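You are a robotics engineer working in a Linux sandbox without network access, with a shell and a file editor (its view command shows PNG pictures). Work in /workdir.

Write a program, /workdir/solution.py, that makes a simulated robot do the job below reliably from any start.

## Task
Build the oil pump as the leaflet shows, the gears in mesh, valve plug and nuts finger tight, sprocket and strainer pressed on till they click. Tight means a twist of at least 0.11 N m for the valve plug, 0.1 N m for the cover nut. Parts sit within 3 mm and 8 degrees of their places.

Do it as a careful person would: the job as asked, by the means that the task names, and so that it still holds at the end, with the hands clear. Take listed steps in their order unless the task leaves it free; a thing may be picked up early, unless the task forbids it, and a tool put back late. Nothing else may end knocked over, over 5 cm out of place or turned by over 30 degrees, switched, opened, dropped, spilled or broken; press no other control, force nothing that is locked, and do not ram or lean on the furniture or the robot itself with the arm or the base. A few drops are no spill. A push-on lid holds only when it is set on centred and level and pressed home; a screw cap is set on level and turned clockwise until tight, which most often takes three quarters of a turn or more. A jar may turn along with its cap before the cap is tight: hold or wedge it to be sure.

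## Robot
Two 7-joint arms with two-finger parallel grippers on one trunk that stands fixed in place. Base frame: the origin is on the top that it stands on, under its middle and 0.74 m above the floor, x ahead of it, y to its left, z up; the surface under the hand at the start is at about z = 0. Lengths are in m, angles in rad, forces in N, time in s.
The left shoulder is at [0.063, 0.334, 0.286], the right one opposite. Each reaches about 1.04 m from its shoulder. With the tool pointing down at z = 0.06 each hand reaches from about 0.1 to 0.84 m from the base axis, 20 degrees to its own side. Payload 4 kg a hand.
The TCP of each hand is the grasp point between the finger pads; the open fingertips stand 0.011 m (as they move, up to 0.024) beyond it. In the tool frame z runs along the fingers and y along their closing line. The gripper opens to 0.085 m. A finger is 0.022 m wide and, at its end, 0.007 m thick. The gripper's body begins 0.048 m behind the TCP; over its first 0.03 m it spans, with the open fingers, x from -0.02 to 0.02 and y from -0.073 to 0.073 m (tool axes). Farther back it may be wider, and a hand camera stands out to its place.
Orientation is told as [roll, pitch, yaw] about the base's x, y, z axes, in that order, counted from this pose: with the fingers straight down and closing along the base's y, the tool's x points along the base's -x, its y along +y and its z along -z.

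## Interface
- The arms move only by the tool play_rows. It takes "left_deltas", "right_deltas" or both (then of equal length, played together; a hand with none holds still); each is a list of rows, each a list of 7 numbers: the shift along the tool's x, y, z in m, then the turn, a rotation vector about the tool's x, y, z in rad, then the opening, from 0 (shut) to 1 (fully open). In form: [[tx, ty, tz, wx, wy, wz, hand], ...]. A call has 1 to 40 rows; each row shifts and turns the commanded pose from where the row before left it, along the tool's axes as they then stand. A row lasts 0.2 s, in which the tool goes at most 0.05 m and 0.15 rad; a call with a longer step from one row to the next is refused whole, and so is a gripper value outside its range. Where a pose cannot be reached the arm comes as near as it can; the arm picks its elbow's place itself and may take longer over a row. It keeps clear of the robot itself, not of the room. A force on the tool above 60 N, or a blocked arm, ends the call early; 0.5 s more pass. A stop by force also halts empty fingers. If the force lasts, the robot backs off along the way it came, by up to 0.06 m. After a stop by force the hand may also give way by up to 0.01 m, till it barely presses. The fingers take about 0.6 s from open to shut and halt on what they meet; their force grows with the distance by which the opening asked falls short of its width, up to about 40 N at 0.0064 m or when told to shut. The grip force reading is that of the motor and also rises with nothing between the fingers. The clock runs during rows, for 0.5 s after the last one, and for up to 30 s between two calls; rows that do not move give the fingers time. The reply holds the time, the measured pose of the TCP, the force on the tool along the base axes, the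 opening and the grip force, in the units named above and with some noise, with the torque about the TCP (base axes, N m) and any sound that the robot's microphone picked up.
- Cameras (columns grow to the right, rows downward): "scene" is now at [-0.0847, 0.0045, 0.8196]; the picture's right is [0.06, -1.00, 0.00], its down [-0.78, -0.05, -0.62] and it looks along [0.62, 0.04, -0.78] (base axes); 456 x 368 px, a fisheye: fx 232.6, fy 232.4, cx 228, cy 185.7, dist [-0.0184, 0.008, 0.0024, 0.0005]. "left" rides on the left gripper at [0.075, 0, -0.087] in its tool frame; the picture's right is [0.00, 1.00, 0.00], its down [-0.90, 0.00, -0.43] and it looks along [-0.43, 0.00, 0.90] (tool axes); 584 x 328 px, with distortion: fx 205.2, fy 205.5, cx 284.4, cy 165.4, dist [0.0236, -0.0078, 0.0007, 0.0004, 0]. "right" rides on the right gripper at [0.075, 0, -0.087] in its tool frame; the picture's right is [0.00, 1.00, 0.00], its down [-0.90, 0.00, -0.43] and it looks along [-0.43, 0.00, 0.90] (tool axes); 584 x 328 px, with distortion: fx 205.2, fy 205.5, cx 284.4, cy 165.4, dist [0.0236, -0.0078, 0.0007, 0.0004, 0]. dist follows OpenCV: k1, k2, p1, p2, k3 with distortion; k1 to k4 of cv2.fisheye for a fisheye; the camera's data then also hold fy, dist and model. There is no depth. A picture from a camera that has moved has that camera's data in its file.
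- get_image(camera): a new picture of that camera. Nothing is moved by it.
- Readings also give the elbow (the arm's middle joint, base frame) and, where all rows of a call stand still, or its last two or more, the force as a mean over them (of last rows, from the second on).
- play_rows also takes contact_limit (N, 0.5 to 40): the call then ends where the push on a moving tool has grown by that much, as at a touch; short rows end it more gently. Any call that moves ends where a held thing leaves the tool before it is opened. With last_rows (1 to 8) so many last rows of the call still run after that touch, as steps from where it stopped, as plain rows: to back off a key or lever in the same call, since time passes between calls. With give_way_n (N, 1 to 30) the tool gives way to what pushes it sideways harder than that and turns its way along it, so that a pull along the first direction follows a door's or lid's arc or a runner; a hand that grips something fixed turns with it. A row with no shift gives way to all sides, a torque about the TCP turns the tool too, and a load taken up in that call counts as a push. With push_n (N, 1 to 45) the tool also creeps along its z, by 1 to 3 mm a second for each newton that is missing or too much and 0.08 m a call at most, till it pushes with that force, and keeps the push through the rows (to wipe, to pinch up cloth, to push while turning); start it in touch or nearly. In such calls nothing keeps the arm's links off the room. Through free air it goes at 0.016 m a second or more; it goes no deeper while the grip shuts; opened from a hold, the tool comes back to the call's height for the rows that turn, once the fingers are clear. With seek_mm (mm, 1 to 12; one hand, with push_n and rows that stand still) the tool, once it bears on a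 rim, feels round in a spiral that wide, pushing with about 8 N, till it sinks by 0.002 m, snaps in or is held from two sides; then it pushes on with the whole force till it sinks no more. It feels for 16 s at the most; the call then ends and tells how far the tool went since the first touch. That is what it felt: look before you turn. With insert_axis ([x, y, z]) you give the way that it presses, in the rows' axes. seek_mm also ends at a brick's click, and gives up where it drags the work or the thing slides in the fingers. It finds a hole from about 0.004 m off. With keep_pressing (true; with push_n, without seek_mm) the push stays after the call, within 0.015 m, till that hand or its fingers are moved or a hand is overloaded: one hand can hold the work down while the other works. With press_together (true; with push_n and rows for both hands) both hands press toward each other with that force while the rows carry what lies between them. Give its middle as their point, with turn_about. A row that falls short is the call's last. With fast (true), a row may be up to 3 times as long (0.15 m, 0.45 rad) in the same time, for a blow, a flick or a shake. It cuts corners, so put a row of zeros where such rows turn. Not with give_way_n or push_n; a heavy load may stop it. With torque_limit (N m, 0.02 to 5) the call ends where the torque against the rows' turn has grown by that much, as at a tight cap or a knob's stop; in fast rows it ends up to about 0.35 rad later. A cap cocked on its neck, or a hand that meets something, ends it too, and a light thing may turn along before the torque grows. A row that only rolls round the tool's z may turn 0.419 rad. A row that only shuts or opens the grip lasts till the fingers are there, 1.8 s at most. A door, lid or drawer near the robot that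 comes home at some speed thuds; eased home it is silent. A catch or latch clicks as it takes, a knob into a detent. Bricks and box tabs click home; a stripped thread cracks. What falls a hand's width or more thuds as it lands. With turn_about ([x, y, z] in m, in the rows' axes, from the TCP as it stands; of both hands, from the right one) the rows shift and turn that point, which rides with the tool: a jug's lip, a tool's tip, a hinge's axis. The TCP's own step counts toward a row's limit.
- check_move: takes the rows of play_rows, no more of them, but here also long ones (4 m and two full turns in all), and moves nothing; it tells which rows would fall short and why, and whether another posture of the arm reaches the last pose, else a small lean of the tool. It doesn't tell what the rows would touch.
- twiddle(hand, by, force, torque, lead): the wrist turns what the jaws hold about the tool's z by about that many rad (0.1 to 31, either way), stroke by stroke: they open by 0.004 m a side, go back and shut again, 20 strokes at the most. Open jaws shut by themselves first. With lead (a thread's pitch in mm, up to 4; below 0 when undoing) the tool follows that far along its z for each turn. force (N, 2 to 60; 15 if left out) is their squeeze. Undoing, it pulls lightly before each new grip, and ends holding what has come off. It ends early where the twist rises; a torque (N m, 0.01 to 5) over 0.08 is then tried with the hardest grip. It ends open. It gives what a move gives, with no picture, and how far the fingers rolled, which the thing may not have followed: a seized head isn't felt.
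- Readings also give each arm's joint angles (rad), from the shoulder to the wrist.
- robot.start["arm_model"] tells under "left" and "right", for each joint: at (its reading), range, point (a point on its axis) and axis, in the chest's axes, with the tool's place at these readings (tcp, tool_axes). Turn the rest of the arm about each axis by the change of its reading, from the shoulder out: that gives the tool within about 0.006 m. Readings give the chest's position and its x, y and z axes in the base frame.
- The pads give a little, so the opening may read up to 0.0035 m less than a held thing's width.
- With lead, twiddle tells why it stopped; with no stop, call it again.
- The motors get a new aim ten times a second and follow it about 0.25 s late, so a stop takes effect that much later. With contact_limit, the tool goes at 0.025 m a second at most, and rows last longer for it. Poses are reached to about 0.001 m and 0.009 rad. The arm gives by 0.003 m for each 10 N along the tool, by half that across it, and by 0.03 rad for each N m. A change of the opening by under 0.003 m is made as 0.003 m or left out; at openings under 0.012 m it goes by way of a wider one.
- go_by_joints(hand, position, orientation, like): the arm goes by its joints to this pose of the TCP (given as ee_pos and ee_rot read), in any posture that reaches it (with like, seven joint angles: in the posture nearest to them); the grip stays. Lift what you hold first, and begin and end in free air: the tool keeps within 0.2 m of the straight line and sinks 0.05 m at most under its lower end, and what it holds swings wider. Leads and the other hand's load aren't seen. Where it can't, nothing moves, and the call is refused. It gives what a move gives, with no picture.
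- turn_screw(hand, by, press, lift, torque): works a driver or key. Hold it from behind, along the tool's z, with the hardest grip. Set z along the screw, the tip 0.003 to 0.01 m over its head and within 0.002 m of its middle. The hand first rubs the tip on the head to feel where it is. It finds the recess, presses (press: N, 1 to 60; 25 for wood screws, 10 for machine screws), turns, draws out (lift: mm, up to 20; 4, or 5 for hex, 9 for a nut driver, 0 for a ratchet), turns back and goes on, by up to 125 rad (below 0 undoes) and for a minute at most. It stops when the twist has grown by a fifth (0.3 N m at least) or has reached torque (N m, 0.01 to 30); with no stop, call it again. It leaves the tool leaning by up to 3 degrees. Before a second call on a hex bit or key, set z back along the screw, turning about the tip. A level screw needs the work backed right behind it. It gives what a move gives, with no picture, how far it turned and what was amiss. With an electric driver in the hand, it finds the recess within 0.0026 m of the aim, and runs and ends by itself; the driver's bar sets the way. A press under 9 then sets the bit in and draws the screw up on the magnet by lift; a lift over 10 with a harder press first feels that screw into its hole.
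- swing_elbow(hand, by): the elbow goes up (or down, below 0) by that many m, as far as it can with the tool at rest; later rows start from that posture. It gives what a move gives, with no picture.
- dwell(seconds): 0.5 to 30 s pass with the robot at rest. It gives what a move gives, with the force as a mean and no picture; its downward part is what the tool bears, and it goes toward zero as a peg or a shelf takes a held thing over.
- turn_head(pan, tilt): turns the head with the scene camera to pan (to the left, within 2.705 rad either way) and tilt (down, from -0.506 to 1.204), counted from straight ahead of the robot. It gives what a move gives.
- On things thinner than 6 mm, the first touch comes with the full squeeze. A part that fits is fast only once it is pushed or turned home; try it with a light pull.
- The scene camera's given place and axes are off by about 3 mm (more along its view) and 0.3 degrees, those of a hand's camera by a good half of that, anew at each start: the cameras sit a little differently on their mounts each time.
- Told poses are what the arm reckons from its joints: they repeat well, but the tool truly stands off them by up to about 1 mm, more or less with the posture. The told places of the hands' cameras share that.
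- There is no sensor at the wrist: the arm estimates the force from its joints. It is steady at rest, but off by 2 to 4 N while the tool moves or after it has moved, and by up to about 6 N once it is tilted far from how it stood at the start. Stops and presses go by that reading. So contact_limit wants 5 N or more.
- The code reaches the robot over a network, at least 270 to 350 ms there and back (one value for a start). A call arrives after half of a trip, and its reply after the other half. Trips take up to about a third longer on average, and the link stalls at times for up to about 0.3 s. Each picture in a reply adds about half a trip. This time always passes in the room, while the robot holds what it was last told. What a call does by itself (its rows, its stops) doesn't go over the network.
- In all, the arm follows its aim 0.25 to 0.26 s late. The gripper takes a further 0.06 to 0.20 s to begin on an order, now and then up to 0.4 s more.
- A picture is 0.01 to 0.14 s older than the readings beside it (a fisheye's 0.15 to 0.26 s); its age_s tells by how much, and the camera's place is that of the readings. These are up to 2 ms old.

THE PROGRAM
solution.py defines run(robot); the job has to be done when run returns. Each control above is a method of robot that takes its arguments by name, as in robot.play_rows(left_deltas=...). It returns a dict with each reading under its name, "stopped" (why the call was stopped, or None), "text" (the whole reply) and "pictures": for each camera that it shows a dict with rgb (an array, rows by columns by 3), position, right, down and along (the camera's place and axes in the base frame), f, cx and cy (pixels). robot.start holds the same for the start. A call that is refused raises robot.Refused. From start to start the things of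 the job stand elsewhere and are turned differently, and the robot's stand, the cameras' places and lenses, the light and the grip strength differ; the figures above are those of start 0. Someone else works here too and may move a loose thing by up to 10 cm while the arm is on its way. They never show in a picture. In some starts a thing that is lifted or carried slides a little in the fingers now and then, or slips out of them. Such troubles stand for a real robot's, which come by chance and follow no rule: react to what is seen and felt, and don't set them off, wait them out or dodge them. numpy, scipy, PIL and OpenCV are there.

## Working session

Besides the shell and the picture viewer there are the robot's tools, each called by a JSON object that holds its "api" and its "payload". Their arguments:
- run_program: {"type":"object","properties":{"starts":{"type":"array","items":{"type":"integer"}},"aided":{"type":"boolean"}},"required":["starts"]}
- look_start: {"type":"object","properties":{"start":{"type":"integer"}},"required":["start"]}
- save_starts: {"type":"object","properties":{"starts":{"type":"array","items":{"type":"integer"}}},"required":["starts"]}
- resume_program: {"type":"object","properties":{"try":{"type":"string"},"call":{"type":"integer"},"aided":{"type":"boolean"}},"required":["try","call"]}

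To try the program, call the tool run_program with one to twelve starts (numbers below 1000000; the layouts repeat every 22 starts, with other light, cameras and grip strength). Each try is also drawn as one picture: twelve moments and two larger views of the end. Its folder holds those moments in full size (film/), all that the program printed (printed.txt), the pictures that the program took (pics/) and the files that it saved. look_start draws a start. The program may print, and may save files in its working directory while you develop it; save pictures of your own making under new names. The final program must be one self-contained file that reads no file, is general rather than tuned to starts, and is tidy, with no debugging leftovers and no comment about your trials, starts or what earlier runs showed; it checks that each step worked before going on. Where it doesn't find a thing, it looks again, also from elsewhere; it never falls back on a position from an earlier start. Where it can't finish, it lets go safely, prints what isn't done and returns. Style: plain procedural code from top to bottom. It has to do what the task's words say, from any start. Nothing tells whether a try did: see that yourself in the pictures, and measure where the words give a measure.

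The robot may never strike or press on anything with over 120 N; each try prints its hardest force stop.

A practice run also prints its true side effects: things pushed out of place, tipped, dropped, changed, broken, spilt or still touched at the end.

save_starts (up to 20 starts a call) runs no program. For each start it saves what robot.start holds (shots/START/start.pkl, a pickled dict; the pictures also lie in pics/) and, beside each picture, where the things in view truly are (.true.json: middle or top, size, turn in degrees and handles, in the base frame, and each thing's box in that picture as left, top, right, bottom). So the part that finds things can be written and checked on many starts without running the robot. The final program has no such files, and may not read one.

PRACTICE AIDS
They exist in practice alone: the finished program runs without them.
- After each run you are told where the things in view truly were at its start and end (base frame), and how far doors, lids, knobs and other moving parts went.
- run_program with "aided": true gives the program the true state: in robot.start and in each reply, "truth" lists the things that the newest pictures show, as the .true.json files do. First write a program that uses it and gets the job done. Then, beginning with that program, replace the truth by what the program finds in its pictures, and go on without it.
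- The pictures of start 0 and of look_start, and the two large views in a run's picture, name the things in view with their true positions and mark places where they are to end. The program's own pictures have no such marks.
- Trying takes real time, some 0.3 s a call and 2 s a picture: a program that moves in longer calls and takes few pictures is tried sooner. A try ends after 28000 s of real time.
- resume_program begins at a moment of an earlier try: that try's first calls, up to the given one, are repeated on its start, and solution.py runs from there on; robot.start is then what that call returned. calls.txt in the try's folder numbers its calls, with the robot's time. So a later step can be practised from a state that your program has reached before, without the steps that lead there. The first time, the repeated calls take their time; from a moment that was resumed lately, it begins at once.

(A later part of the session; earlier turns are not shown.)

```bash
cd /workdir && cat src/30_vision.py && cat dev/t23.py && cat dev/lib.py
```

```text
# ---------------------------------------------------------------- pictures and fits

DIRECTIONS = 8

# Each colour against the mat's: the logarithms of red over green, blue over green and green, and their spreads.
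COLOURS = {
    'mat': ((0.0, 0.0, -0.1), (0.05, 0.05, 0.45)),
    'grey': ((0.29, 0.17, 0.0), (0.07, 0.06, 0.6)),
    'black': ((0.27, 0.19, -1.15), (0.1, 0.1, 0.4)),
    'plate': ((0.08, 0.46, -0.45), (0.07, 0.07, 0.4)),
    'blue': ((-0.08, 0.78, -0.9), (0.1, 0.18, 0.55)),
    'wood': ((0.57, -0.25, -0.05), (0.07, 0.08, 0.45)),
    'brass': ((0.32, -0.4, -0.2), (0.1, 0.28, 0.5)),
    'red': ((1.2, -0.08, -0.65), (0.17, 0.08, 0.35)),
}
LABELS = list(COLOURS) + ['dim', 'unknown']


def label_colours(rgb):
    """Each pixel's place in LABELS. Mirroring steel shows as a dim patch of the ground's own colour."""
    soft = cv2.GaussianBlur(rgb, (0, 0), 0.7) + 12
    green = (soft[..., 1] > 1.08 * soft[..., 0]) & (soft[..., 1] > 1.1 * soft[..., 2])
    if green.sum() > 3000:
        bot['mat'] = np.median(soft[green], 0)
    level = np.log(soft / bot['mat'])
    tone = level - level[..., 1:2] * np.float32([1, 0, 1])
    labels = np.argmin([(((tone[..., [0, 2, 1]] - np.float32(mean)) / np.float32(spread)) ** 2).sum(-1) + 2 * np.log(spread).sum()
                        for mean, spread in COLOURS.values()], 0).astype(np.uint8)
    ground = (labels == LABELS.index('mat')) | (labels == LABELS.index('plate'))
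    labels[ground & (soft[..., 1] < 0.82 * cv2.medianBlur(soft[..., 1].clip(0, 255).astype(np.uint8), 41))] = LABELS.index('dim')
    return labels


def prepare(picture, hand, gap):
    """A picture without its distortion, with its edge points and, for each direction, the nearest of them."""
    f, centre = picture['f'], np.array([picture['cx'], picture['cy']])
    height, width = picture['rgb'].shape[:2]
    lens = np.array([[f, 0, centre[0]], [0, picture['fy'], centre[1]], [0, 0, 1]])
    ideal = np.array([[f, 0, centre[0]], [0, f, centre[1]], [0, 0, 1]])
    maps = cv2.initUndistortRectifyMap(lens, np.array(picture['dist'], float), None, ideal, (width, height), cv2.CV_32FC1)
    rgb = cv2.remap(picture['rgb'].astype(np.float32), *maps, cv2.INTER_CUBIC, borderMode=cv2.BORDER_REPLICATE).clip(0, 255)
    soft = cv2.GaussianBlur(rgb, (0, 0), 0.6)
    gx, gy = (cv2.Scharr(soft, -1, *d, scale=1 / 32) for d in ((1, 0), (0, 1)))
    xx, yy, xy = (gx * gx).sum(2), (gy * gy).sum(2), (gx * gy).sum(2)
    angle = 0.5 * np.arctan2(2 * xy, xx - yy)
    steep = np.sqrt(np.hypot(xx - yy, 2 * xy))
    nx, ny = np.cos(angle), np.sin(angle)
    u, v = np.meshgrid(np.arange(width, dtype=np.float32), np.arange(height, dtype=np.float32))
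    before, after = (cv2.remap(steep, u + s * nx, v + s * ny, cv2.INTER_LINEAR) for s in (-1, 1))
    floor = 2.5 * np.median(steep) + 0.012 * soft.mean(2)
    ridge = (steep > before) & (steep >= after) & (steep > floor)
    offset = 0.5 * (after - before)[ridge] / (2 * steep - before - after)[ridge]
    strength = 1 - (floor / steep.clip(1e-6))[ridge] ** 2 * 0.8
    points = np.c_[u[ridge] + offset * nx[ridge], v[ridge] + offset * ny[ridge], strength]
    nearest = np.zeros((DIRECTIONS, height, width), np.uint16)
    for k in range(DIRECTIONS):
        chosen = ridge & (np.cos(2 * (angle - k * np.pi / DIRECTIONS)) > np.cos(0.8))
        labels = cv2.distanceTransformWithLabels((~chosen).astype(np.uint8), cv2.DIST_L2, 5, labelType=cv2.DIST_LABEL_PIXEL)[1]
        nearest[k] = np.r_[0, np.flatnonzero(chosen[ridge])][labels]
    axes = Rotation.from_matrix(np.array([picture['right'], picture['down'], picture['along']], float).T)
    told = shift(picture['position'] - np.mean(bot['bias'][hand], 0)) @ turned(axes.as_rotvec())
    view = dict(hand=hand, told=told, tool=told @ inverse(CAMERA), rgb=rgb.astype(np.uint8), f=f, centre=centre, labels=label_colours(rgb),
                points=points.astype(np.float32), nearest=nearest, fingers=np.full((height, width), 9, np.float16))
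    mount_camera(view)
    for corners in box_corners(gripper_boxes(gap, gap)[:4]):
        for side in (1, -1):
            uv, depth = project(view, carry(view['tool'], corners * [1, side, 1]))
            mask = cv2.fillConvexPoly(np.zeros((height, width), np.uint8), cv2.convexHull(np.rint(uv).astype(np.int32)), 1)
            view['fingers'][cv2.dilate(mask, np.ones((3, 3), np.uint8)) > 0] = 0
    view['fingers'][int(0.86 * height):] = 0
    view['depth'] = view['fingers']
    return view


def mount_camera(view):
    error = bot['mount'][view['hand']]
    pose = view['told'] @ shift(error[:3]) @ turned(error[3:])
    view['eye'], view['axes'] = pose[:3, 3], pose[:3, :3]


def project(view, points):
    """Pixels and depths of points in the base frame."""
    local = (points - view['eye']) @ view['axes']
    depth = np.maximum(local[..., 2], 0.01)
    return view['centre'] + view['f'] * local[..., :2] / depth[..., None], depth


def pixel_of(view, uv):
    height, width = view['fingers'].shape
    column, row = np.rint(uv[..., 0]), np.rint(uv[..., 1])
    inside = (column > 1) & (column < width - 2) & (row > 1) & (row < height - 2)
    return row.clip(0, height - 1).astype(np.int32), column.clip(0, width - 1).astype(np.int32), inside


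def depth_of(view, pose, skin, cell):
    """How far a surface is from the camera at each pixel."""
    uv, depth = project(view, carry(pose, skin))
    row, column, inside = pixel_of(view, uv)
    image = np.full(view['fingers'].shape, 9, np.float32)
    np.minimum.at(image, (row[inside], column[inside]), depth[inside].astype(np.float32))
    size = 5 if inside.any() and cell / np.median(depth[inside]) > 0.006 else 3
    return cv2.erode(image, np.ones((size, size), np.uint8))


def shows_as(material):
    return np.array([LOOKS[material].get(label, 0) for label in LABELS], np.float32)


def hide_behind(views, others):
    """Notes in each view what the fingers and these other things cover, and which colours they don't account for."""
    for view in views:
        view['depth'], view['fresh'] = view['fingers'].astype(np.float32), view['labels'].copy()
        rays = np.dstack([(np.indices(view['depth'].shape)[::-1].transpose(1, 2, 0) - view['centre']) / view['f'], np.ones(view['depth'].shape)]) @ view['axes'].T
        ground = view['eye'][:2] + rays[..., :2] * view['eye'][2] / np.maximum(-rays[..., 2:], 1e-3)
        known = ((ground < bench['low'] + 0.015) | (ground > bench['high'] - 0.015)).any(2) & (view['labels'] > 0)
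        for other in others:
            model = model_of(other['kind'])
            for material, skin in model['skins'].items():
                depth = depth_of(view, other['pose'], skin, model['cell'])
                view['depth'] = np.minimum(view['depth'], depth)
                wide, slim = (morph(np.uint8(depth < 9), np.ones((5, 5), np.uint8)) > 0 for morph in (cv2.dilate, cv2.erode))
                blends = ('dim', 'brass') if material in ('wood', 'red') else ('dim',)
                known |= wide & (shows_as(material) > 0.5)[view['labels']] | wide & ~slim & np.isin(LABELS, blends)[view['labels']]
        view['fresh'][known] = LABELS.index('unknown')


def match_edges(view, points, tangents, pivot):
    """For edge samples: the miss across the edge and the distance to the nearest like edge point (px), that point's
    strength, whether the sample can be seen, and how the miss changes as the thing shifts and turns about pivot."""
    axes = view['axes'].astype(np.float32)
    local = (points - view['eye'].astype(np.float32)) @ axes
    depth = np.maximum(local[..., 2:], 0.01)
    uv = view['centre'].astype(np.float32) + view['f'] * local[..., :2] / depth
    plane = np.cross(local, tangents @ axes)
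    plane /= np.hypot(plane[..., :1], plane[..., 1:2]) + 1e-9
    row, column, inside = pixel_of(view, uv)
    direction = np.rint(np.arctan2(plane[..., 1], plane[..., 0]) * (DIRECTIONS / np.pi)).astype(np.int32) % DIRECTIONS
    found = view['points'][view['nearest'][direction, row, column]]
    gap = found[..., :2] - uv
    miss = gap[..., 0] * plane[..., 0] + gap[..., 1] * plane[..., 1]
    along = np.abs(gap[..., 0] * plane[..., 1] - gap[..., 1] * plane[..., 0])
    distance = np.hypot(miss, np.maximum(along - 0.7, 0))
    seen = inside & (depth[..., 0] < view['depth'][row, column] + 0.005)
    push = (plane * (view['f'] / depth)) @ axes.T
    return miss, distance, found[..., 2], seen, np.concatenate([push, np.cross(points - pivot, push)], -1)


def fit_poses(model, views, poses, widths, count, free=np.eye(6)):
    """Moves many guessed poses onto the pictures' edges, with ever narrower catch widths (px), and scores them.
    The rows of free are the shifts and turns that are allowed."""
    ways = np.array([way * (3 / model['size'] if np.any(way[3:]) else 1) for way in free])
    samples = [outlines_for(model, spot(inverse(poses), view['eye']), count) for view in views]
    for step, width in enumerate(list(widths) + [widths[-1]]):
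        pivots = spot(poses, model['middle'])
        normal, pull = np.zeros((len(poses), 6, 6)), np.zeros((len(poses), 6))
        got, possible = np.zeros(len(poses)), np.zeros(len(poses))
        single = poses.astype(np.float32)
        for view, (points, tangents, weight) in zip(views, samples):
            miss, distance, strength, seen, slope = match_edges(
                view, carry(single, points), tangents @ single[:, :3, :3].swapaxes(1, 2), pivots[:, None].astype(np.float32))
            trust = weight * seen * strength / (1 + (distance / width) ** 2) ** 2
            got += trust.sum(1)
            possible += (weight * np.where(seen, 1, 0.1)).sum(1)
            weighted = slope * trust[..., None]
            normal += weighted.swapaxes(1, 2) @ slope
            pull += (weighted * miss[..., None]).sum(1)
        if step == len(widths):
            return poses, got / (possible + 1e-6)
        normal = ways @ normal @ ways.T
        damping = 0.004 * width * np.trace(normal, axis1=1, axis2=2) / len(ways) + 1.0
        move = 1.4 * np.linalg.solve(normal + damping[:, None, None] * np.eye(len(ways)), (pull @ ways.T)[..., None])[..., 0] @ ways
        poses = shift(pivots + move[:, :3]) @ turned(move[:, 3:]) @ shift(-pivots) @ poses


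def calibrate(hand, pose, views):
    """Finds how a hand's camera truly sits on its mount, from views of the pump, which stands about at pose."""
    samples = [visible_edges(model_of('pump'), spot(inverse(pose), view['eye']), 1200) for view in views]
    firmness = np.r_[np.repeat([1 / 0.0015 ** 2, 2 / 0.003 ** 2], 3), 1e4, 1e4, 1 / 0.0007 ** 2, 10]
    for width in (4, 3, 3, 2, 2, 1.5, 1.5, 1, 1, 1, 0.7, 0.7):
        normal, pull = np.diag(firmness), -firmness * np.r_[bot['mount'][hand], 0, 0, pose[2, 3], 0]
        for view, rows in zip(views, samples):
            mount_camera(view)
            points = carry(pose, rows[:, :3])
            miss, distance, strength, seen, slope = match_edges(view, points, rows[:, 3:6] @ pose[:3, :3].T, pose[:3, 3])
            trust = 0.3 * rows[:, 6] * seen * strength / (1 + (distance / width) ** 2) ** 2
            slope = np.c_[-slope[:, :3] @ view['axes'], -np.cross(points - view['eye'], slope[:, :3]) @ view['axes'], slope[:, [0, 1, 2, 5]]]
            normal += (slope * trust[:, None]).T @ slope
            pull += slope.T @ (trust * miss)
        move = np.linalg.solve(normal, pull)
        bot['mount'][hand] = bot['mount'][hand] + move[:6]
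        pose = shift(move[6:9]) @ pose @ about_z(move[9])
exec(open('/workdir/dev/lib.py').read())
import os
done=set()
for run in sorted(glob.glob('/workdir/runs/0[12]*'),reverse=True):
    st=run.split('start')[1]
    if st in done or not os.path.exists(run+'/state_0.pkl') or not os.path.exists(run+'/pk/0007.pkl'): continue
    done.add(st)
    S=load_state(run); L=of_kind('leaflet')[0]; old=L['pose']; bot['mount']={h:np.zeros(6) for h in HANDS}
    V=[load_view(run,n) for n in pics_of(run)[1:13]]
    tr=[t for v in V for t in v['truth'] or [] if t['name']=='leaflet'][0]
    t=time.time(); find_leaflet(L,V)
    e=lambda p:np.round((p[:2,3]+0.022*unit(p[:2,0])-tr['centre'][:2])*1e3,1)
    print(st,'old',e(old),'new',e(L['pose']),'%.2f'%L['score'],'yaw %.1f'%(np.degrees(np.arctan2(L['pose'][1,0],L['pose'][0,0]))-tr['yaw']-90),'%.1fs'%(time.time()-t))
import glob,pickle,sys,time,json
sys.path.insert(0,'/workdir/dev')
for _f in sorted(glob.glob('/workdir/src/*.py')): exec(compile(open(_f).read(),_f,'exec'))
np.set_printoptions(precision=4,suppress=True,linewidth=180)
exec(open('/workdir/dev/draw.py').read())
RUNS=sorted(glob.glob('/workdir/runs/011_*'))+['/workdir/runs/010_start15']
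bot['mount']={h:np.zeros(6) for h in HANDS}
def tool_from(r,h): return shift(r[h+'_ee_pos'])@turned(Rotation.from_euler('xyz',r[h+'_ee_rot']).as_rotvec())@DOWNWARD
bot['bias']={h:[np.zeros(3)] for h in HANDS}; bot['doubted']=[]
CAMS,PUMPS=pickle.load(open('/workdir/dev/cams.pkl','rb'))
def dataset(run):
    P=pickle.load(open(run+'/pics.pkl','rb')); bot['mount']={h:CAMS[run,h].copy() for h in HANDS}; V=[]
    for p in P:
        if p['hand']=='scene': continue
        v=prepare(p,p['hand'],p['read'][p['hand']+'_finger_gap']); v['tag']=p['tag']; V.append(v)
    R,t=PUMPS[RUNS.index(run)]; T=shift(t); T[:3,:3]=R
    return V,truths(P),T,P
def load_state(run,n=0):
    S=pickle.load(open('%s/state_%d.pkl'%(run,n),'rb')); things[:]=S['things']; bench.update(S['bench']); bot.update(S['bot']); return S
def load_view(run,n):
    p=pickle.load(open('%s/pk/%04d.pkl'%(run,n),'rb')); p['rgb']=cv2.imdecode(p['rgb'],1); h=p['hand']
    v=prepare(p,h,p['read'][h+'_finger_gap']); v['truth']=p['truth']; v['read']=p['read']; return v
def pics_of(run): return sorted(int(f[-8:-4]) for f in glob.glob(run+'/pk/*.pkl'))
def pz(T): return '(%.1f %.1f %.1f t%.1f y%.1f)' % (*(T[:3, 3] * 1e3), np.degrees(tilt_of(T)), np.degrees(np.arctan2(T[1, 0] - T[0, 1], T[0, 0] + T[1, 1])) if T[2,2]>-0.5 else np.degrees(np.arctan2(T[1, 1], T[0, 1])) - 90)
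```

```bash
cd /workdir && cat src/00_head.py src/45_look.py src/50_grasp.py
```

```text
"""Builds the oil pump as its leaflet shows.

Every thing on the bench has a simple solid model that is fitted to the edges and colours in the hand cameras'
pictures. Poses are 4 x 4 matrices in the base frame, lengths are in m unless a table says mm.
"""
import functools
import itertools

import cv2
import numpy as np
from scipy import ndimage
from scipy.spatial import cKDTree
from scipy.spatial.transform import Rotation

HANDS = ('left', 'right')
UP = np.array([0.0, 0.0, 1.0])
bot = {}
bench = {}
things = []


class Setback(Exception):
    """A step went wrong, and can be tried again."""


class Stuck(Exception):
    """The job can't be taken further."""


def of_kind(*kinds):
    return [thing for thing in things if thing['kind'] in kinds]


def others_than(*left_out):
    return [thing for thing in things if not any(thing is out for out in left_out) and thing['pose'] is not None]


def middle_of(thing):
    return spot(thing['pose'], model_of(thing['kind'])['middle'])


# ---------------------------------------------------------------- poses

def unit(v):
    return v / np.maximum(np.linalg.norm(v, axis=-1, keepdims=True), 1e-12)


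def turned(vector):
    vector = np.asarray(vector, float)
    pose = np.tile(np.eye(4), vector.shape[:-1] + (1, 1))
    pose[..., :3, :3] = Rotation.from_rotvec(vector.reshape(-1, 3)).as_matrix().reshape(vector.shape + (3,))
    return pose


def about_y(angle):
    return turned(np.multiply.outer(angle, [0, 1, 0]))


def about_z(angle):
    return turned(np.multiply.outer(angle, UP))


def every(degrees, first=0):
    return np.radians(np.arange(first, 360, degrees))


def shift(vector):
    vector = np.asarray(vector, float)
    pose = np.tile(np.eye(4), vector.shape[:-1] + (1, 1))
    pose[..., :3, 3] = vector
    return pose


def inverse(pose):
    return np.linalg.inv(pose)


def carry(pose, points):
    return points @ pose[..., :3, :3].swapaxes(-1, -2) + pose[..., None, :3, 3]


def spot(pose, point):
    return pose[..., :3, :3] @ np.asarray(point, float) + pose[..., :3, 3]


def turn_of(pose):
    return Rotation.from_matrix(pose[..., :3, :3]).as_rotvec()


def tilt_of(pose):
    return np.arccos(np.clip(pose[..., 2, 2], -1, 1))


# ---------------------------------------------------------------- looking around

def sweep_line():
    return max(0.3, bench['low'][0] + 0.34)


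def sweep(ahead):
    """Pictures from a row of places across the bench, so far ahead of the robot."""
    views = []
    for hand in sorted(HANDS, key=bot['parked'].get):
        for offset in np.linspace(0.45, -0.03, 6):
            goal = shift([ahead, (bench['low'][1] + bench['high'][1]) / 2 + SIDES[hand] * offset, 0.185]) @ about_z(SIDES[hand] * np.pi / 2) @ DOWNWARD
            if arm_spare(hand, goal)[1] > 0 and path_room(hand, goal[None]) > 0.01:
                set_gap(hand, FULL_GAP)
                travel(hand, goal)
                views.append(picture(hand))
    return views


def circle_pump(pump):
    """Pictures of the pump from each hand, turned three ways."""
    views = []
    for hand in sorted(HANDS, key=bot['parked'].get):
        way = pump['pose'][:3, 3] - SHOULDERS[hand]
        for turn in (-1.4, 0, 1.4):
            goal = shift(pump['pose'][:3, 3] + 0.145 * UP) @ about_z(np.arctan2(way[1], way[0]) + np.pi + turn) @ DOWNWARD
            if arm_spare(hand, goal)[1] > 0 and path_room(hand, goal[None]) > 0.01:
                travel(hand, goal)
                views.append(picture(hand))
    return views


def survey():
    """Finds the bench and everything on it, and how the hands' cameras sit."""
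    for hand in HANDS[::-1]:
        park(hand)
    ask('turn_head', pan=float(np.arctan2((bench['low'][1] + bench['high'][1]) / 2, 0.45)), tilt=1.0)
    ask('dwell', seconds=0.5)
    bench['low'], bench['high'] = mat_corners(bot['robot'].get_image(camera='scene')['pictures']['scene'])
    views = sweep(sweep_line())
    find_leaflet(of_kind('leaflet')[0], views)
    pump = of_kind('pump')[0]
    for ahead in (None, 0.22, 0.38):
        views += sweep(ahead) if ahead else []
        find(['pump'], views, bench['low'], bench['high'], enough=0.15)
        if pump['pose'] is not None:
            break
    else:
        raise Stuck("the pump's housing isn't in sight")
    views += circle_pump(pump)
    hide_behind(views, others_than(pump))
    near = views_on(views, pump['pose'][:3, 3], 12)
    for hand in HANDS:
        calibrate(hand, pump['pose'], [view for view in near if view['hand'] == hand])
    for view in views:
        mount_camera(view)
    pump['pose'] = fit_poses(model_of('pump'), near, pump['pose'][None], (2, 1.5, 1, 1), 1200, FLAT)[0][0]
    find(SHAPES, views, bench['low'], bench['high'])


def look(place, hand=None, distance=0.095, stands=((-0.01, 0.075), (-0.01, -0.075), (-0.085, 0)), leans=(0, 0.5, -0.5)):
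    """Pictures of a place from well-spread directions, by this hand if it can take them."""
    offsets = shift([[x, y, -distance] for x, y in stands])
    tools = (shift(place) @ about_z(every(30))[:, None, None] @ about_y(np.array(leans))[:, None] @ DOWNWARD @ offsets).reshape(-1, 4, 4)
    tools[:, 2, 3] += np.maximum(0.088 - room_to_bench(tools, gripper_boxes(FULL_GAP, FULL_GAP))[0], 0)
    tools = np.r_[tools, shift(0.04 * UP) @ tools]
    room = room_at(tools, 0, FULL_GAP, points_of(others_than(), place, 0.45, 0.06)) - 0.01
    rays = (tools @ CAMERA)[:, :3, 3] - place
    extra = 8 * np.linalg.norm(rays, axis=1) + 4 * (1 + tools[:, 2, 2])
    for other in of_kind('pump', 'column'):
        model = model_of(other['kind'])
        extra += 2 * filled(model, model['core'], carry(inverse(other['pose']), place + np.linspace(0.06, 1, 60)[:, None, None] * rays)).any(0)
    hand = min(HANDS, key=lambda name: np.sort(price(name, tools, room) + extra)[len(tools) // 40] + 0.4 * bot['parked'][name] - 0.8 * (name == hand))
    views = []
    for _ in range(len(stands) + 3):
        costs = price(hand, tools, room) + extra
        if not bot['parked'][hand]:
            costs += 0.25 * np.abs(joints_for(hand, tools)[0] - reading(hand, 'joint angles')).max(1)
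        k = costs.argmin()
        if len(views) == len(stands) or costs[k] == np.inf:
            break
        try:
            travel(hand, tools[k])
        except Setback:
            extra[np.abs(tools - tools[k]).max((1, 2)) < 0.3] = np.inf
            continue
        set_gap(hand, FULL_GAP)
        views.append(picture(hand))
        extra += 5 * np.maximum(0.6 - np.linalg.norm(unit(rays) - unit(rays[k]), axis=1), 0)
    return views


def inspect(place, hand=None, distance=0.095, target=None):
    """Takes a close look at a place and brings the poses of the loose things around it up to date."""
    views = look(place, hand, distance)
    guesses = []
    for thing in others_than():
        if not thing['fixed'] and np.linalg.norm(middle_of(thing)[:2] - place[:2]) < 0.07 + model_of(thing['kind'])['size'] / 2:
            hide_behind(views, others_than(thing))
            near = views_on(views, middle_of(thing), 3)
            if len(near) > 1 or (near and thing is target):
                guesses.append((thing, judge(thing['kind'], thing['pose'][None], near, others_than(thing))))
    for thing, guess in guesses:
        if thing is target or guess['score'] < 0.55 * min(thing['score'], 0.5):
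            thing.update(pose=None, last=middle_of(thing) * [1, 1, 0])
        elif thing['kind'] in HOLDS and guess['score'] > thing['score']:
            thing.update(guess)
    reach = distance + 0.02
    find(SHAPES, views, place[:2] - reach, place[:2] + reach, [guess for thing, guess in guesses if thing['pose'] is None])
    return views


def loose(kind):
    return [thing for thing in of_kind(kind) if not thing['fixed'] and thing['pose'] is not None]


def is_doubtful(thing):
    """Whether a find fits so poorly, or has eluded the fingers so often, that it may be something else. The whole bench
    is then searched once for a better one."""
    misses = sum(np.linalg.norm(failed[:3, 3] - middle_of(thing)) < 0.05 for hand in HANDS for failed in bot['failures'][hand])
    guess = dict(kind=thing['kind'], pose=thing['pose'], score=max(thing['score'] * 0.85 ** misses, 0.22))
    if guess['score'] > 0.36 or doubts_on(guess):
        return False
    bot['doubted'].append(guess)
    views = sweep(sweep_line())
    thing['pose'] = None
    find([thing['kind']], views, bench['low'], bench['high'], [guess])
    return True


def hunt(kind):
    """Searches for a missing part: around where it last was, then all over the bench, then close to what could hide it."""
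    for thing in of_kind(kind):
        if thing['pose'] is None and thing.get('last') is not None:
            inspect(np.r_[np.clip(thing.pop('last')[:2], bench['low'] + 0.1, bench['high'] - 0.1), 0.0], distance=0.17)
            if loose(kind):
                return
    for ahead in (sweep_line(), 0.2, bench['low'][0] + 0.48):
        find(SHAPES, sweep(ahead), bench['low'], bench['high'])
        if loose(kind):
            return
    places = [spot(of_kind('pump')[0]['pose'], [x, y, 0.01]) for x in (-0.08, 0.08) for y in (-0.05, 0.05)]
    places += [thing['pose'][:3, 3] + [x, y, 0] for thing in of_kind('column') for x, y in ((-0.02, 0.09), (-0.02, -0.09))]
    for place in places + [middle_of(thing) for thing in others_than() if not thing['fixed'] and model_of(thing['kind'])['size'] > 0.1]:
        if np.all((place[:2] > bench['low']) & (place[:2] < bench['high'])):
            inspect(place)
        if loose(kind):
            return
    raise Stuck(f"the {kind} can't be found")


# ---------------------------------------------------------------- planning grips

# Ways to hold a part (mm): the point on it between the pads, its width there, how far the fingertips reach past
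# that point, the turns about the part's axis at which the pads bear, and a penalty.
HOLDS = {
    'spindle': [((0, 0, 39), 11.8, 5, every(15), 0), ((0, 0, 28), 11.8, 5, every(15), 0.5)],
    'idler gear': [((0, 0, 19), 35.8, 5, every(20, 10), 0), ((0, 0, 12), 35.8, 5, every(20, 10), 0.5)],
    'drive gear': [((0, 0, 60), 11.8, 10, every(15), 0), ((0, 0, 28), 35.8, 6, every(20, 10), 1)],
    'piston': [((0, 0, 15), 13.8, 4, every(15), 0), ((0, 0, 17.5), 13.8, 3, every(15), 0.5)],
    'spring': [((0, 0, 18), 12.6, 6, every(15), 0)],
    'plug': [((0, 0, 16), 18.5, 4.5, every(60), 0), ((0, 0, 17.5), 20, 3, every(15), 0.6), ((0, 0, 9.2), 22.5, 3, every(15), 1)],
    'gasket': [((x, 0, 1), 80, past, every(180), abs(x) / 40 + 0.4 * (6 - past)) for x in (0, -8, 8, -16, 16) for past in (6, 4, -0.5)],
    'cover': [((x, 0, 5), 79.5, 3, every(180), abs(x) / 20) for x in (0, -12, 12)] + [((-AXLE, 0, 17.5), 26, 3.5, every(15), 0.8)],
    'nut': [((0, 0, 6.5), 13, 3.5, every(60), 0), ((0, 0, 7), 14, 3, every(15), 0.6), ((0, 0, 1), 17, 3, every(15), 1)],
    'sprocket': [((0, 0, 14), 23.8, 5.5, every(15), 0), ((0, 0, 4.7), 49, 3, every(22.5), 1.5)],
    'strainer': [((0, 0, 52.5), 47.8, 7, every(10), 0), ((0, 0, 25), 17.4, 4, every(15), 1.5)],
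}
PAD_SPOTS = ((3, 0), (3, 6), (3, -6), (2.5, 7.5), (2.5, -7.5))
LEADS = {'plug': 1.5, 'nut': 1.25}
SQUAT = ('idler gear', 'gasket', 'cover', 'nut', 'sprocket')
STRAINER_REST = 1.24


def grip_styles(kind, leans):
    """Tool poses in the part's frame, the cheapest first: for each hold, lean and place on the pads, one for each turn."""
    styles = []
    for point, width, past, spins, penalty in HOLDS[kind]:
        for lean in leans:
            for reach, across in [(past, 0)] + [corner for corner in PAD_SPOTS if corner[0] <= past and corner != (past, 0) and kind != 'gasket']:
                grips = (shift(np.array(point) / 1000) @ about_z(spins) @ about_y(lean) @ DOWNWARD
                         @ shift([across / 1000, 0, reach / 1000 - fingertip(width / 1000)]))
                styles.append(dict(grips=grips, width=width / 1000, round=len(spins) >= 24 and not any(point[:2]),
                                   cost=penalty + 0.1 * (past - reach) + 0.1 * abs(across) + 1.5 * abs(lean)))
    return sorted(styles, key=lambda style: style['cost'])


def pick_options(thing, style, points):
    """Tool poses for one style of grip on a thing where it lies, with the opening to come in with and the room left."""
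    level = np.arctan2(thing['pose'][2, 1], thing['pose'][2, 0]) if style['round'] else 0
    tools = thing['pose'] @ about_z(level) @ style['grips']
    gaps = np.minimum(style['width'] + np.array([0.014, 0.007, 0.0045]), FULL_GAP)
    rooms = np.full((3, len(tools)), -1.0)
    steep = tools[:, 2, 2] < -0.45
    own = gripper_boxes(style['width'], gaps[0])
    if steep.any() and room_to_points(style['grips'][:1], own, model_of(thing['kind'])['hull'])[0] > -0.0008:
        rooms[:, steep] = [np.minimum(room_at(tools[steep], style['width'], gap, points), most) for gap, most in zip(gaps, (1, 0.003, 0.0012))]
    return tools, gaps[rooms.argmax(0)], rooms.max(0)


def release_room(tools, width, points):
    return room_at(shift(0.003 * UP) @ tools, width, min(width + 0.008, FULL_GAP), points)


def plan_direct(thing, goals):
    """The cheapest grip by which one arm can both take a thing and bring it to one of the goals, or None."""
    here = points_of(others_than(thing), middle_of(thing), 0.3)
    there = points_of(others_than(thing), goals[0, :3, 3], 0.2, 0.025)
    styles = grip_styles(thing['kind'], (0, 0.2, -0.2, 0.4, -0.4, 0.6, -0.6, 0.8, -0.8))
    best = dict(cost=np.inf)
    for style in styles[:1] if thing['kind'] in LEADS else styles:
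        if style['cost'] + 0.3 > best['cost']:
            break
        tools, gaps, rooms = pick_options(thing, style, here)
        if rooms.max() <= 0:
            continue
        alike = model_of(thing['kind'])['fold'] > 2
        ends = (goals @ style['grips'][0] if alike else goals[:, None] @ style['grips']).reshape(-1, 4, 4)
        end_rooms = release_room(ends, style['width'], there)
        for hand in HANDS:
            placing = price(hand, ends, end_rooms).reshape(len(goals), -1).min(0)
            costs = price(hand, tools, rooms) + placing + style['cost'] + 0.3 * bot['parked'][hand]
            k = costs.argmin()
            if costs[k] < best['cost']:
                best = dict(style, cost=costs[k], hand=hand, pose=thing['pose'], grip=inverse(thing['pose']) @ tools[k], gap=gaps[k])
    return best if best['cost'] < np.inf else None


def free_spots(thing):
    """Places on the mat with room around them that both arms reach, the best first."""
    x, y = np.meshgrid(np.arange(bench['low'][0] + 0.1, of_kind('leaflet')[0]['pose'][0, 3] - 0.1, 0.01),
                       np.arange(bench['low'][1] + 0.1, bench['high'][1] - 0.12, 0.01))
    places = np.c_[x.ravel(), y.ravel()]
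    points = points_of(others_than(thing), np.zeros(2), 2)
    room = cKDTree(points[points[:, 2] < 0.03, :2]).query(places)[0] - model_of(thing['kind'])['size'] / 2
    reach = np.array([np.linalg.norm(places - SHOULDERS[hand][:2], axis=1) for hand in HANDS])
    worth = np.minimum(room, 0.06) - 0.5 * np.maximum(0.27 - reach.min(0), 0) - 0.1 * np.maximum(reach.max(0) - 0.62, 0)
    worth -= 0.02 * np.abs(reach[0] - reach[1]) + (room < 0)
    chosen = []
    for k in np.argsort(-worth):
        if all(np.linalg.norm(places[k] - other) > 0.1 for other in chosen):
            chosen.append(places[k])
            if len(chosen) == 4:
                return np.c_[chosen, np.zeros(4)]


def raising_price(thing, poses, points):
    """What it costs to reach the top end of a part that lies in these poses, as is needed to stand it up."""
    tops = spot(poses, model_of(thing['kind'])['height'] * UP) * [1, 1, 0] + 0.03 * UP
    tools = shift(tops) @ about_z(np.arctan2(poses[:, 1, 2], poses[:, 0, 2])) @ about_y(0.8) @ DOWNWARD
    room = room_at(tools, 0.01, 0.05, points)
    return np.minimum(np.min([price(hand, tools, room) for hand in HANDS], 0), 3)


def plan_set_down(hand, thing, in_hand, width, places, on_side):
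    """The cheapest pose in which a thing held like this can be left on the mat, and its cost."""
    kind, grip = thing['kind'], inverse(in_hand)
    angles = [STRAINER_REST] if kind == 'strainer' else [np.pi / 2] if on_side else np.arange(5) * 0.25 if kind in SQUAT else [0]
    best = None, np.inf
    for angle in angles:
        pose = min((turned(sign * angle * unit(grip[:3, 1] * [1, 1, 0])) for sign in (1, -1)), key=lambda option: (option @ grip)[2, 2])
        foot = foot_of(kind, pose)
        drop = max(0.0015 - room_to_bench(pose @ grip, gripper_boxes(width, min(width + 0.008, FULL_GAP)))[0] + foot, 0.0)
        penalty = 150 * drop + 3 * (angle - angles[0]) + 1 + (pose @ grip)[2, 2]
        if (pose @ grip)[2, 2] > -0.45 or drop > (0.016 if kind in SQUAT or on_side else 0.002):
            continue
        pose = shift((drop - foot) * UP - spot(pose, model_of(kind)['middle']) * [1, 1, 0]) @ pose
        for rank, place in enumerate(places):
            if penalty + 0.15 * rank + 0.2 < best[1]:
                options, points = shift(place) @ about_z(every(20)) @ pose, points_of(others_than(thing), place, 0.3)
                costs = price(hand, options @ grip, release_room(options @ grip, width, points))
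                costs += 2 * raising_price(thing, options, points) if angle > 1.1 else 0
                best = min(best, (options[costs.argmin()], costs.min() + penalty + 0.15 * rank), key=lambda option: option[1])
    return best


def plan_shift(thing, ignored=None):
    """The cheapest grip by which a thing can be moved to a free place and stood up there, or else laid down; or None."""
    here = points_of(others_than(thing, ignored), middle_of(thing), 0.3)
    places, poses, picks = free_spots(thing), [thing['pose']], []
    if thing['kind'] in TWO_FACED and abs(thing['pose'][2, 2]) < 0.5:
        poses.append(other_way_up(thing['kind'], thing['pose']))
    for pose, style in itertools.product(poses, grip_styles(thing['kind'], np.arange(-10, 11) * 0.25)):
        tools, gaps, rooms = pick_options(dict(thing, pose=pose), style, here)
        for hand in HANDS if rooms.max() > 0 else ():
            costs = price(hand, tools, rooms) + style['cost'] + 1 + tools[:, 2, 2] + 0.3 * bot['parked'][hand]
            k = costs.argmin()
            picks.append(dict(style, cost=costs[k], hand=hand, pose=pose, grip=inverse(pose) @ tools[k], gap=gaps[k]))
    picks = sorted((pick for pick in picks if pick['cost'] < np.inf), key=lambda option: option['cost'])
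    for on_side in (False, True):
        best, tried = dict(cost=np.inf), 0
        for pick in picks:
            if pick['cost'] + 0.2 < best['cost'] and tried < 8:
                cost = pick['cost'] + plan_set_down(pick['hand'], thing, inverse(pick['grip']), pick['width'], places, on_side)[1]
                best, tried = dict(pick, cost=cost) if cost < best['cost'] else best, tried + (cost < np.inf)
        if best['cost'] < np.inf:
            return best
    return None


def plan_drag(thing):
    """How a fingertip can be set on a thing's top, and the shift that draws it into the open; or None."""
    hull = carry(thing['pose'], model_of(thing['kind'])['hull'])
    top = np.r_[hull[hull[:, 2] > hull[:, 2].max() - 0.002, :2].mean(0), hull[:, 2].max()]
    points = points_of(others_than(thing), top, 0.25, top[2] - 0.02)
    tree = cKDTree(points[points[:, 2] > hull[:, 2].min() + 0.002])
    way = max(0.022 * about_z(every(15))[:, :3, 0], key=lambda way: sum(np.log(tree.query(hull + k * way)[0].min()) for k in (0.2, 0.4, 0.7, 1)))
    touches = [(0, x) for x in (0, 0.005, -0.005, 0.009, -0.009)] + [(side * lean, side * 0.011) for lean in (0.25, 0.5) for side in (1, -1)]
    best = dict(cost=np.inf)
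    for gap in (0, 0.025, 0.045, 0.07):
        tips = np.array([about_y(lean) @ DOWNWARD @ shift([x, side * (gap / 2 + y), -fingertip(gap)])
                         for lean, x in touches for side in (1, -1) for y in (0.001, 0.005)])
        tools = (shift(top) @ about_z(every(15))[:, None] @ tips).reshape(-1, 4, 4)
        room = np.ones(len(tools))
        for share in (0, 0.5, 1):
            room[room > 0] = np.minimum(room[room > 0], room_at(shift(share * way) @ tools[room > 0], gap, gap, points))
        for hand in HANDS:
            costs = price(hand, tools, room) + 1 + tools[:, 2, 2] + 0.3 * bot['parked'][hand]
            if costs.min() < best['cost']:
                best = dict(cost=costs.min(), hand=hand, tool=tools[costs.argmin()], gap=gap, way=way)
    return best if best['cost'] < np.inf else None


def neighbours_of(thing):
    """The loose parts close to a thing, the nearest first."""
    tree = cKDTree(carry(thing['pose'], model_of(thing['kind'])['hull']))
    others = [other for other in others_than(thing) if other['kind'] in HOLDS and not other['fixed']]
    gaps = [tree.query(carry(other['pose'], model_of(other['kind'])['hull']))[0].min() for other in others]
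    return [others[k] for k in np.argsort(gaps) if gaps[k] < 0.05]


def load_on(thing):
    """A loose part that would be lifted along with a thing, or None."""
    return next((other for other in neighbours_of(thing) if middle_of(other)[2] > middle_of(thing)[2] - 0.01 and
                 max(overlap(thing['kind'], shift(height * UP) @ thing['pose'], [other]) for height in np.arange(1, 8) * 0.004) > 0.015), None)
```

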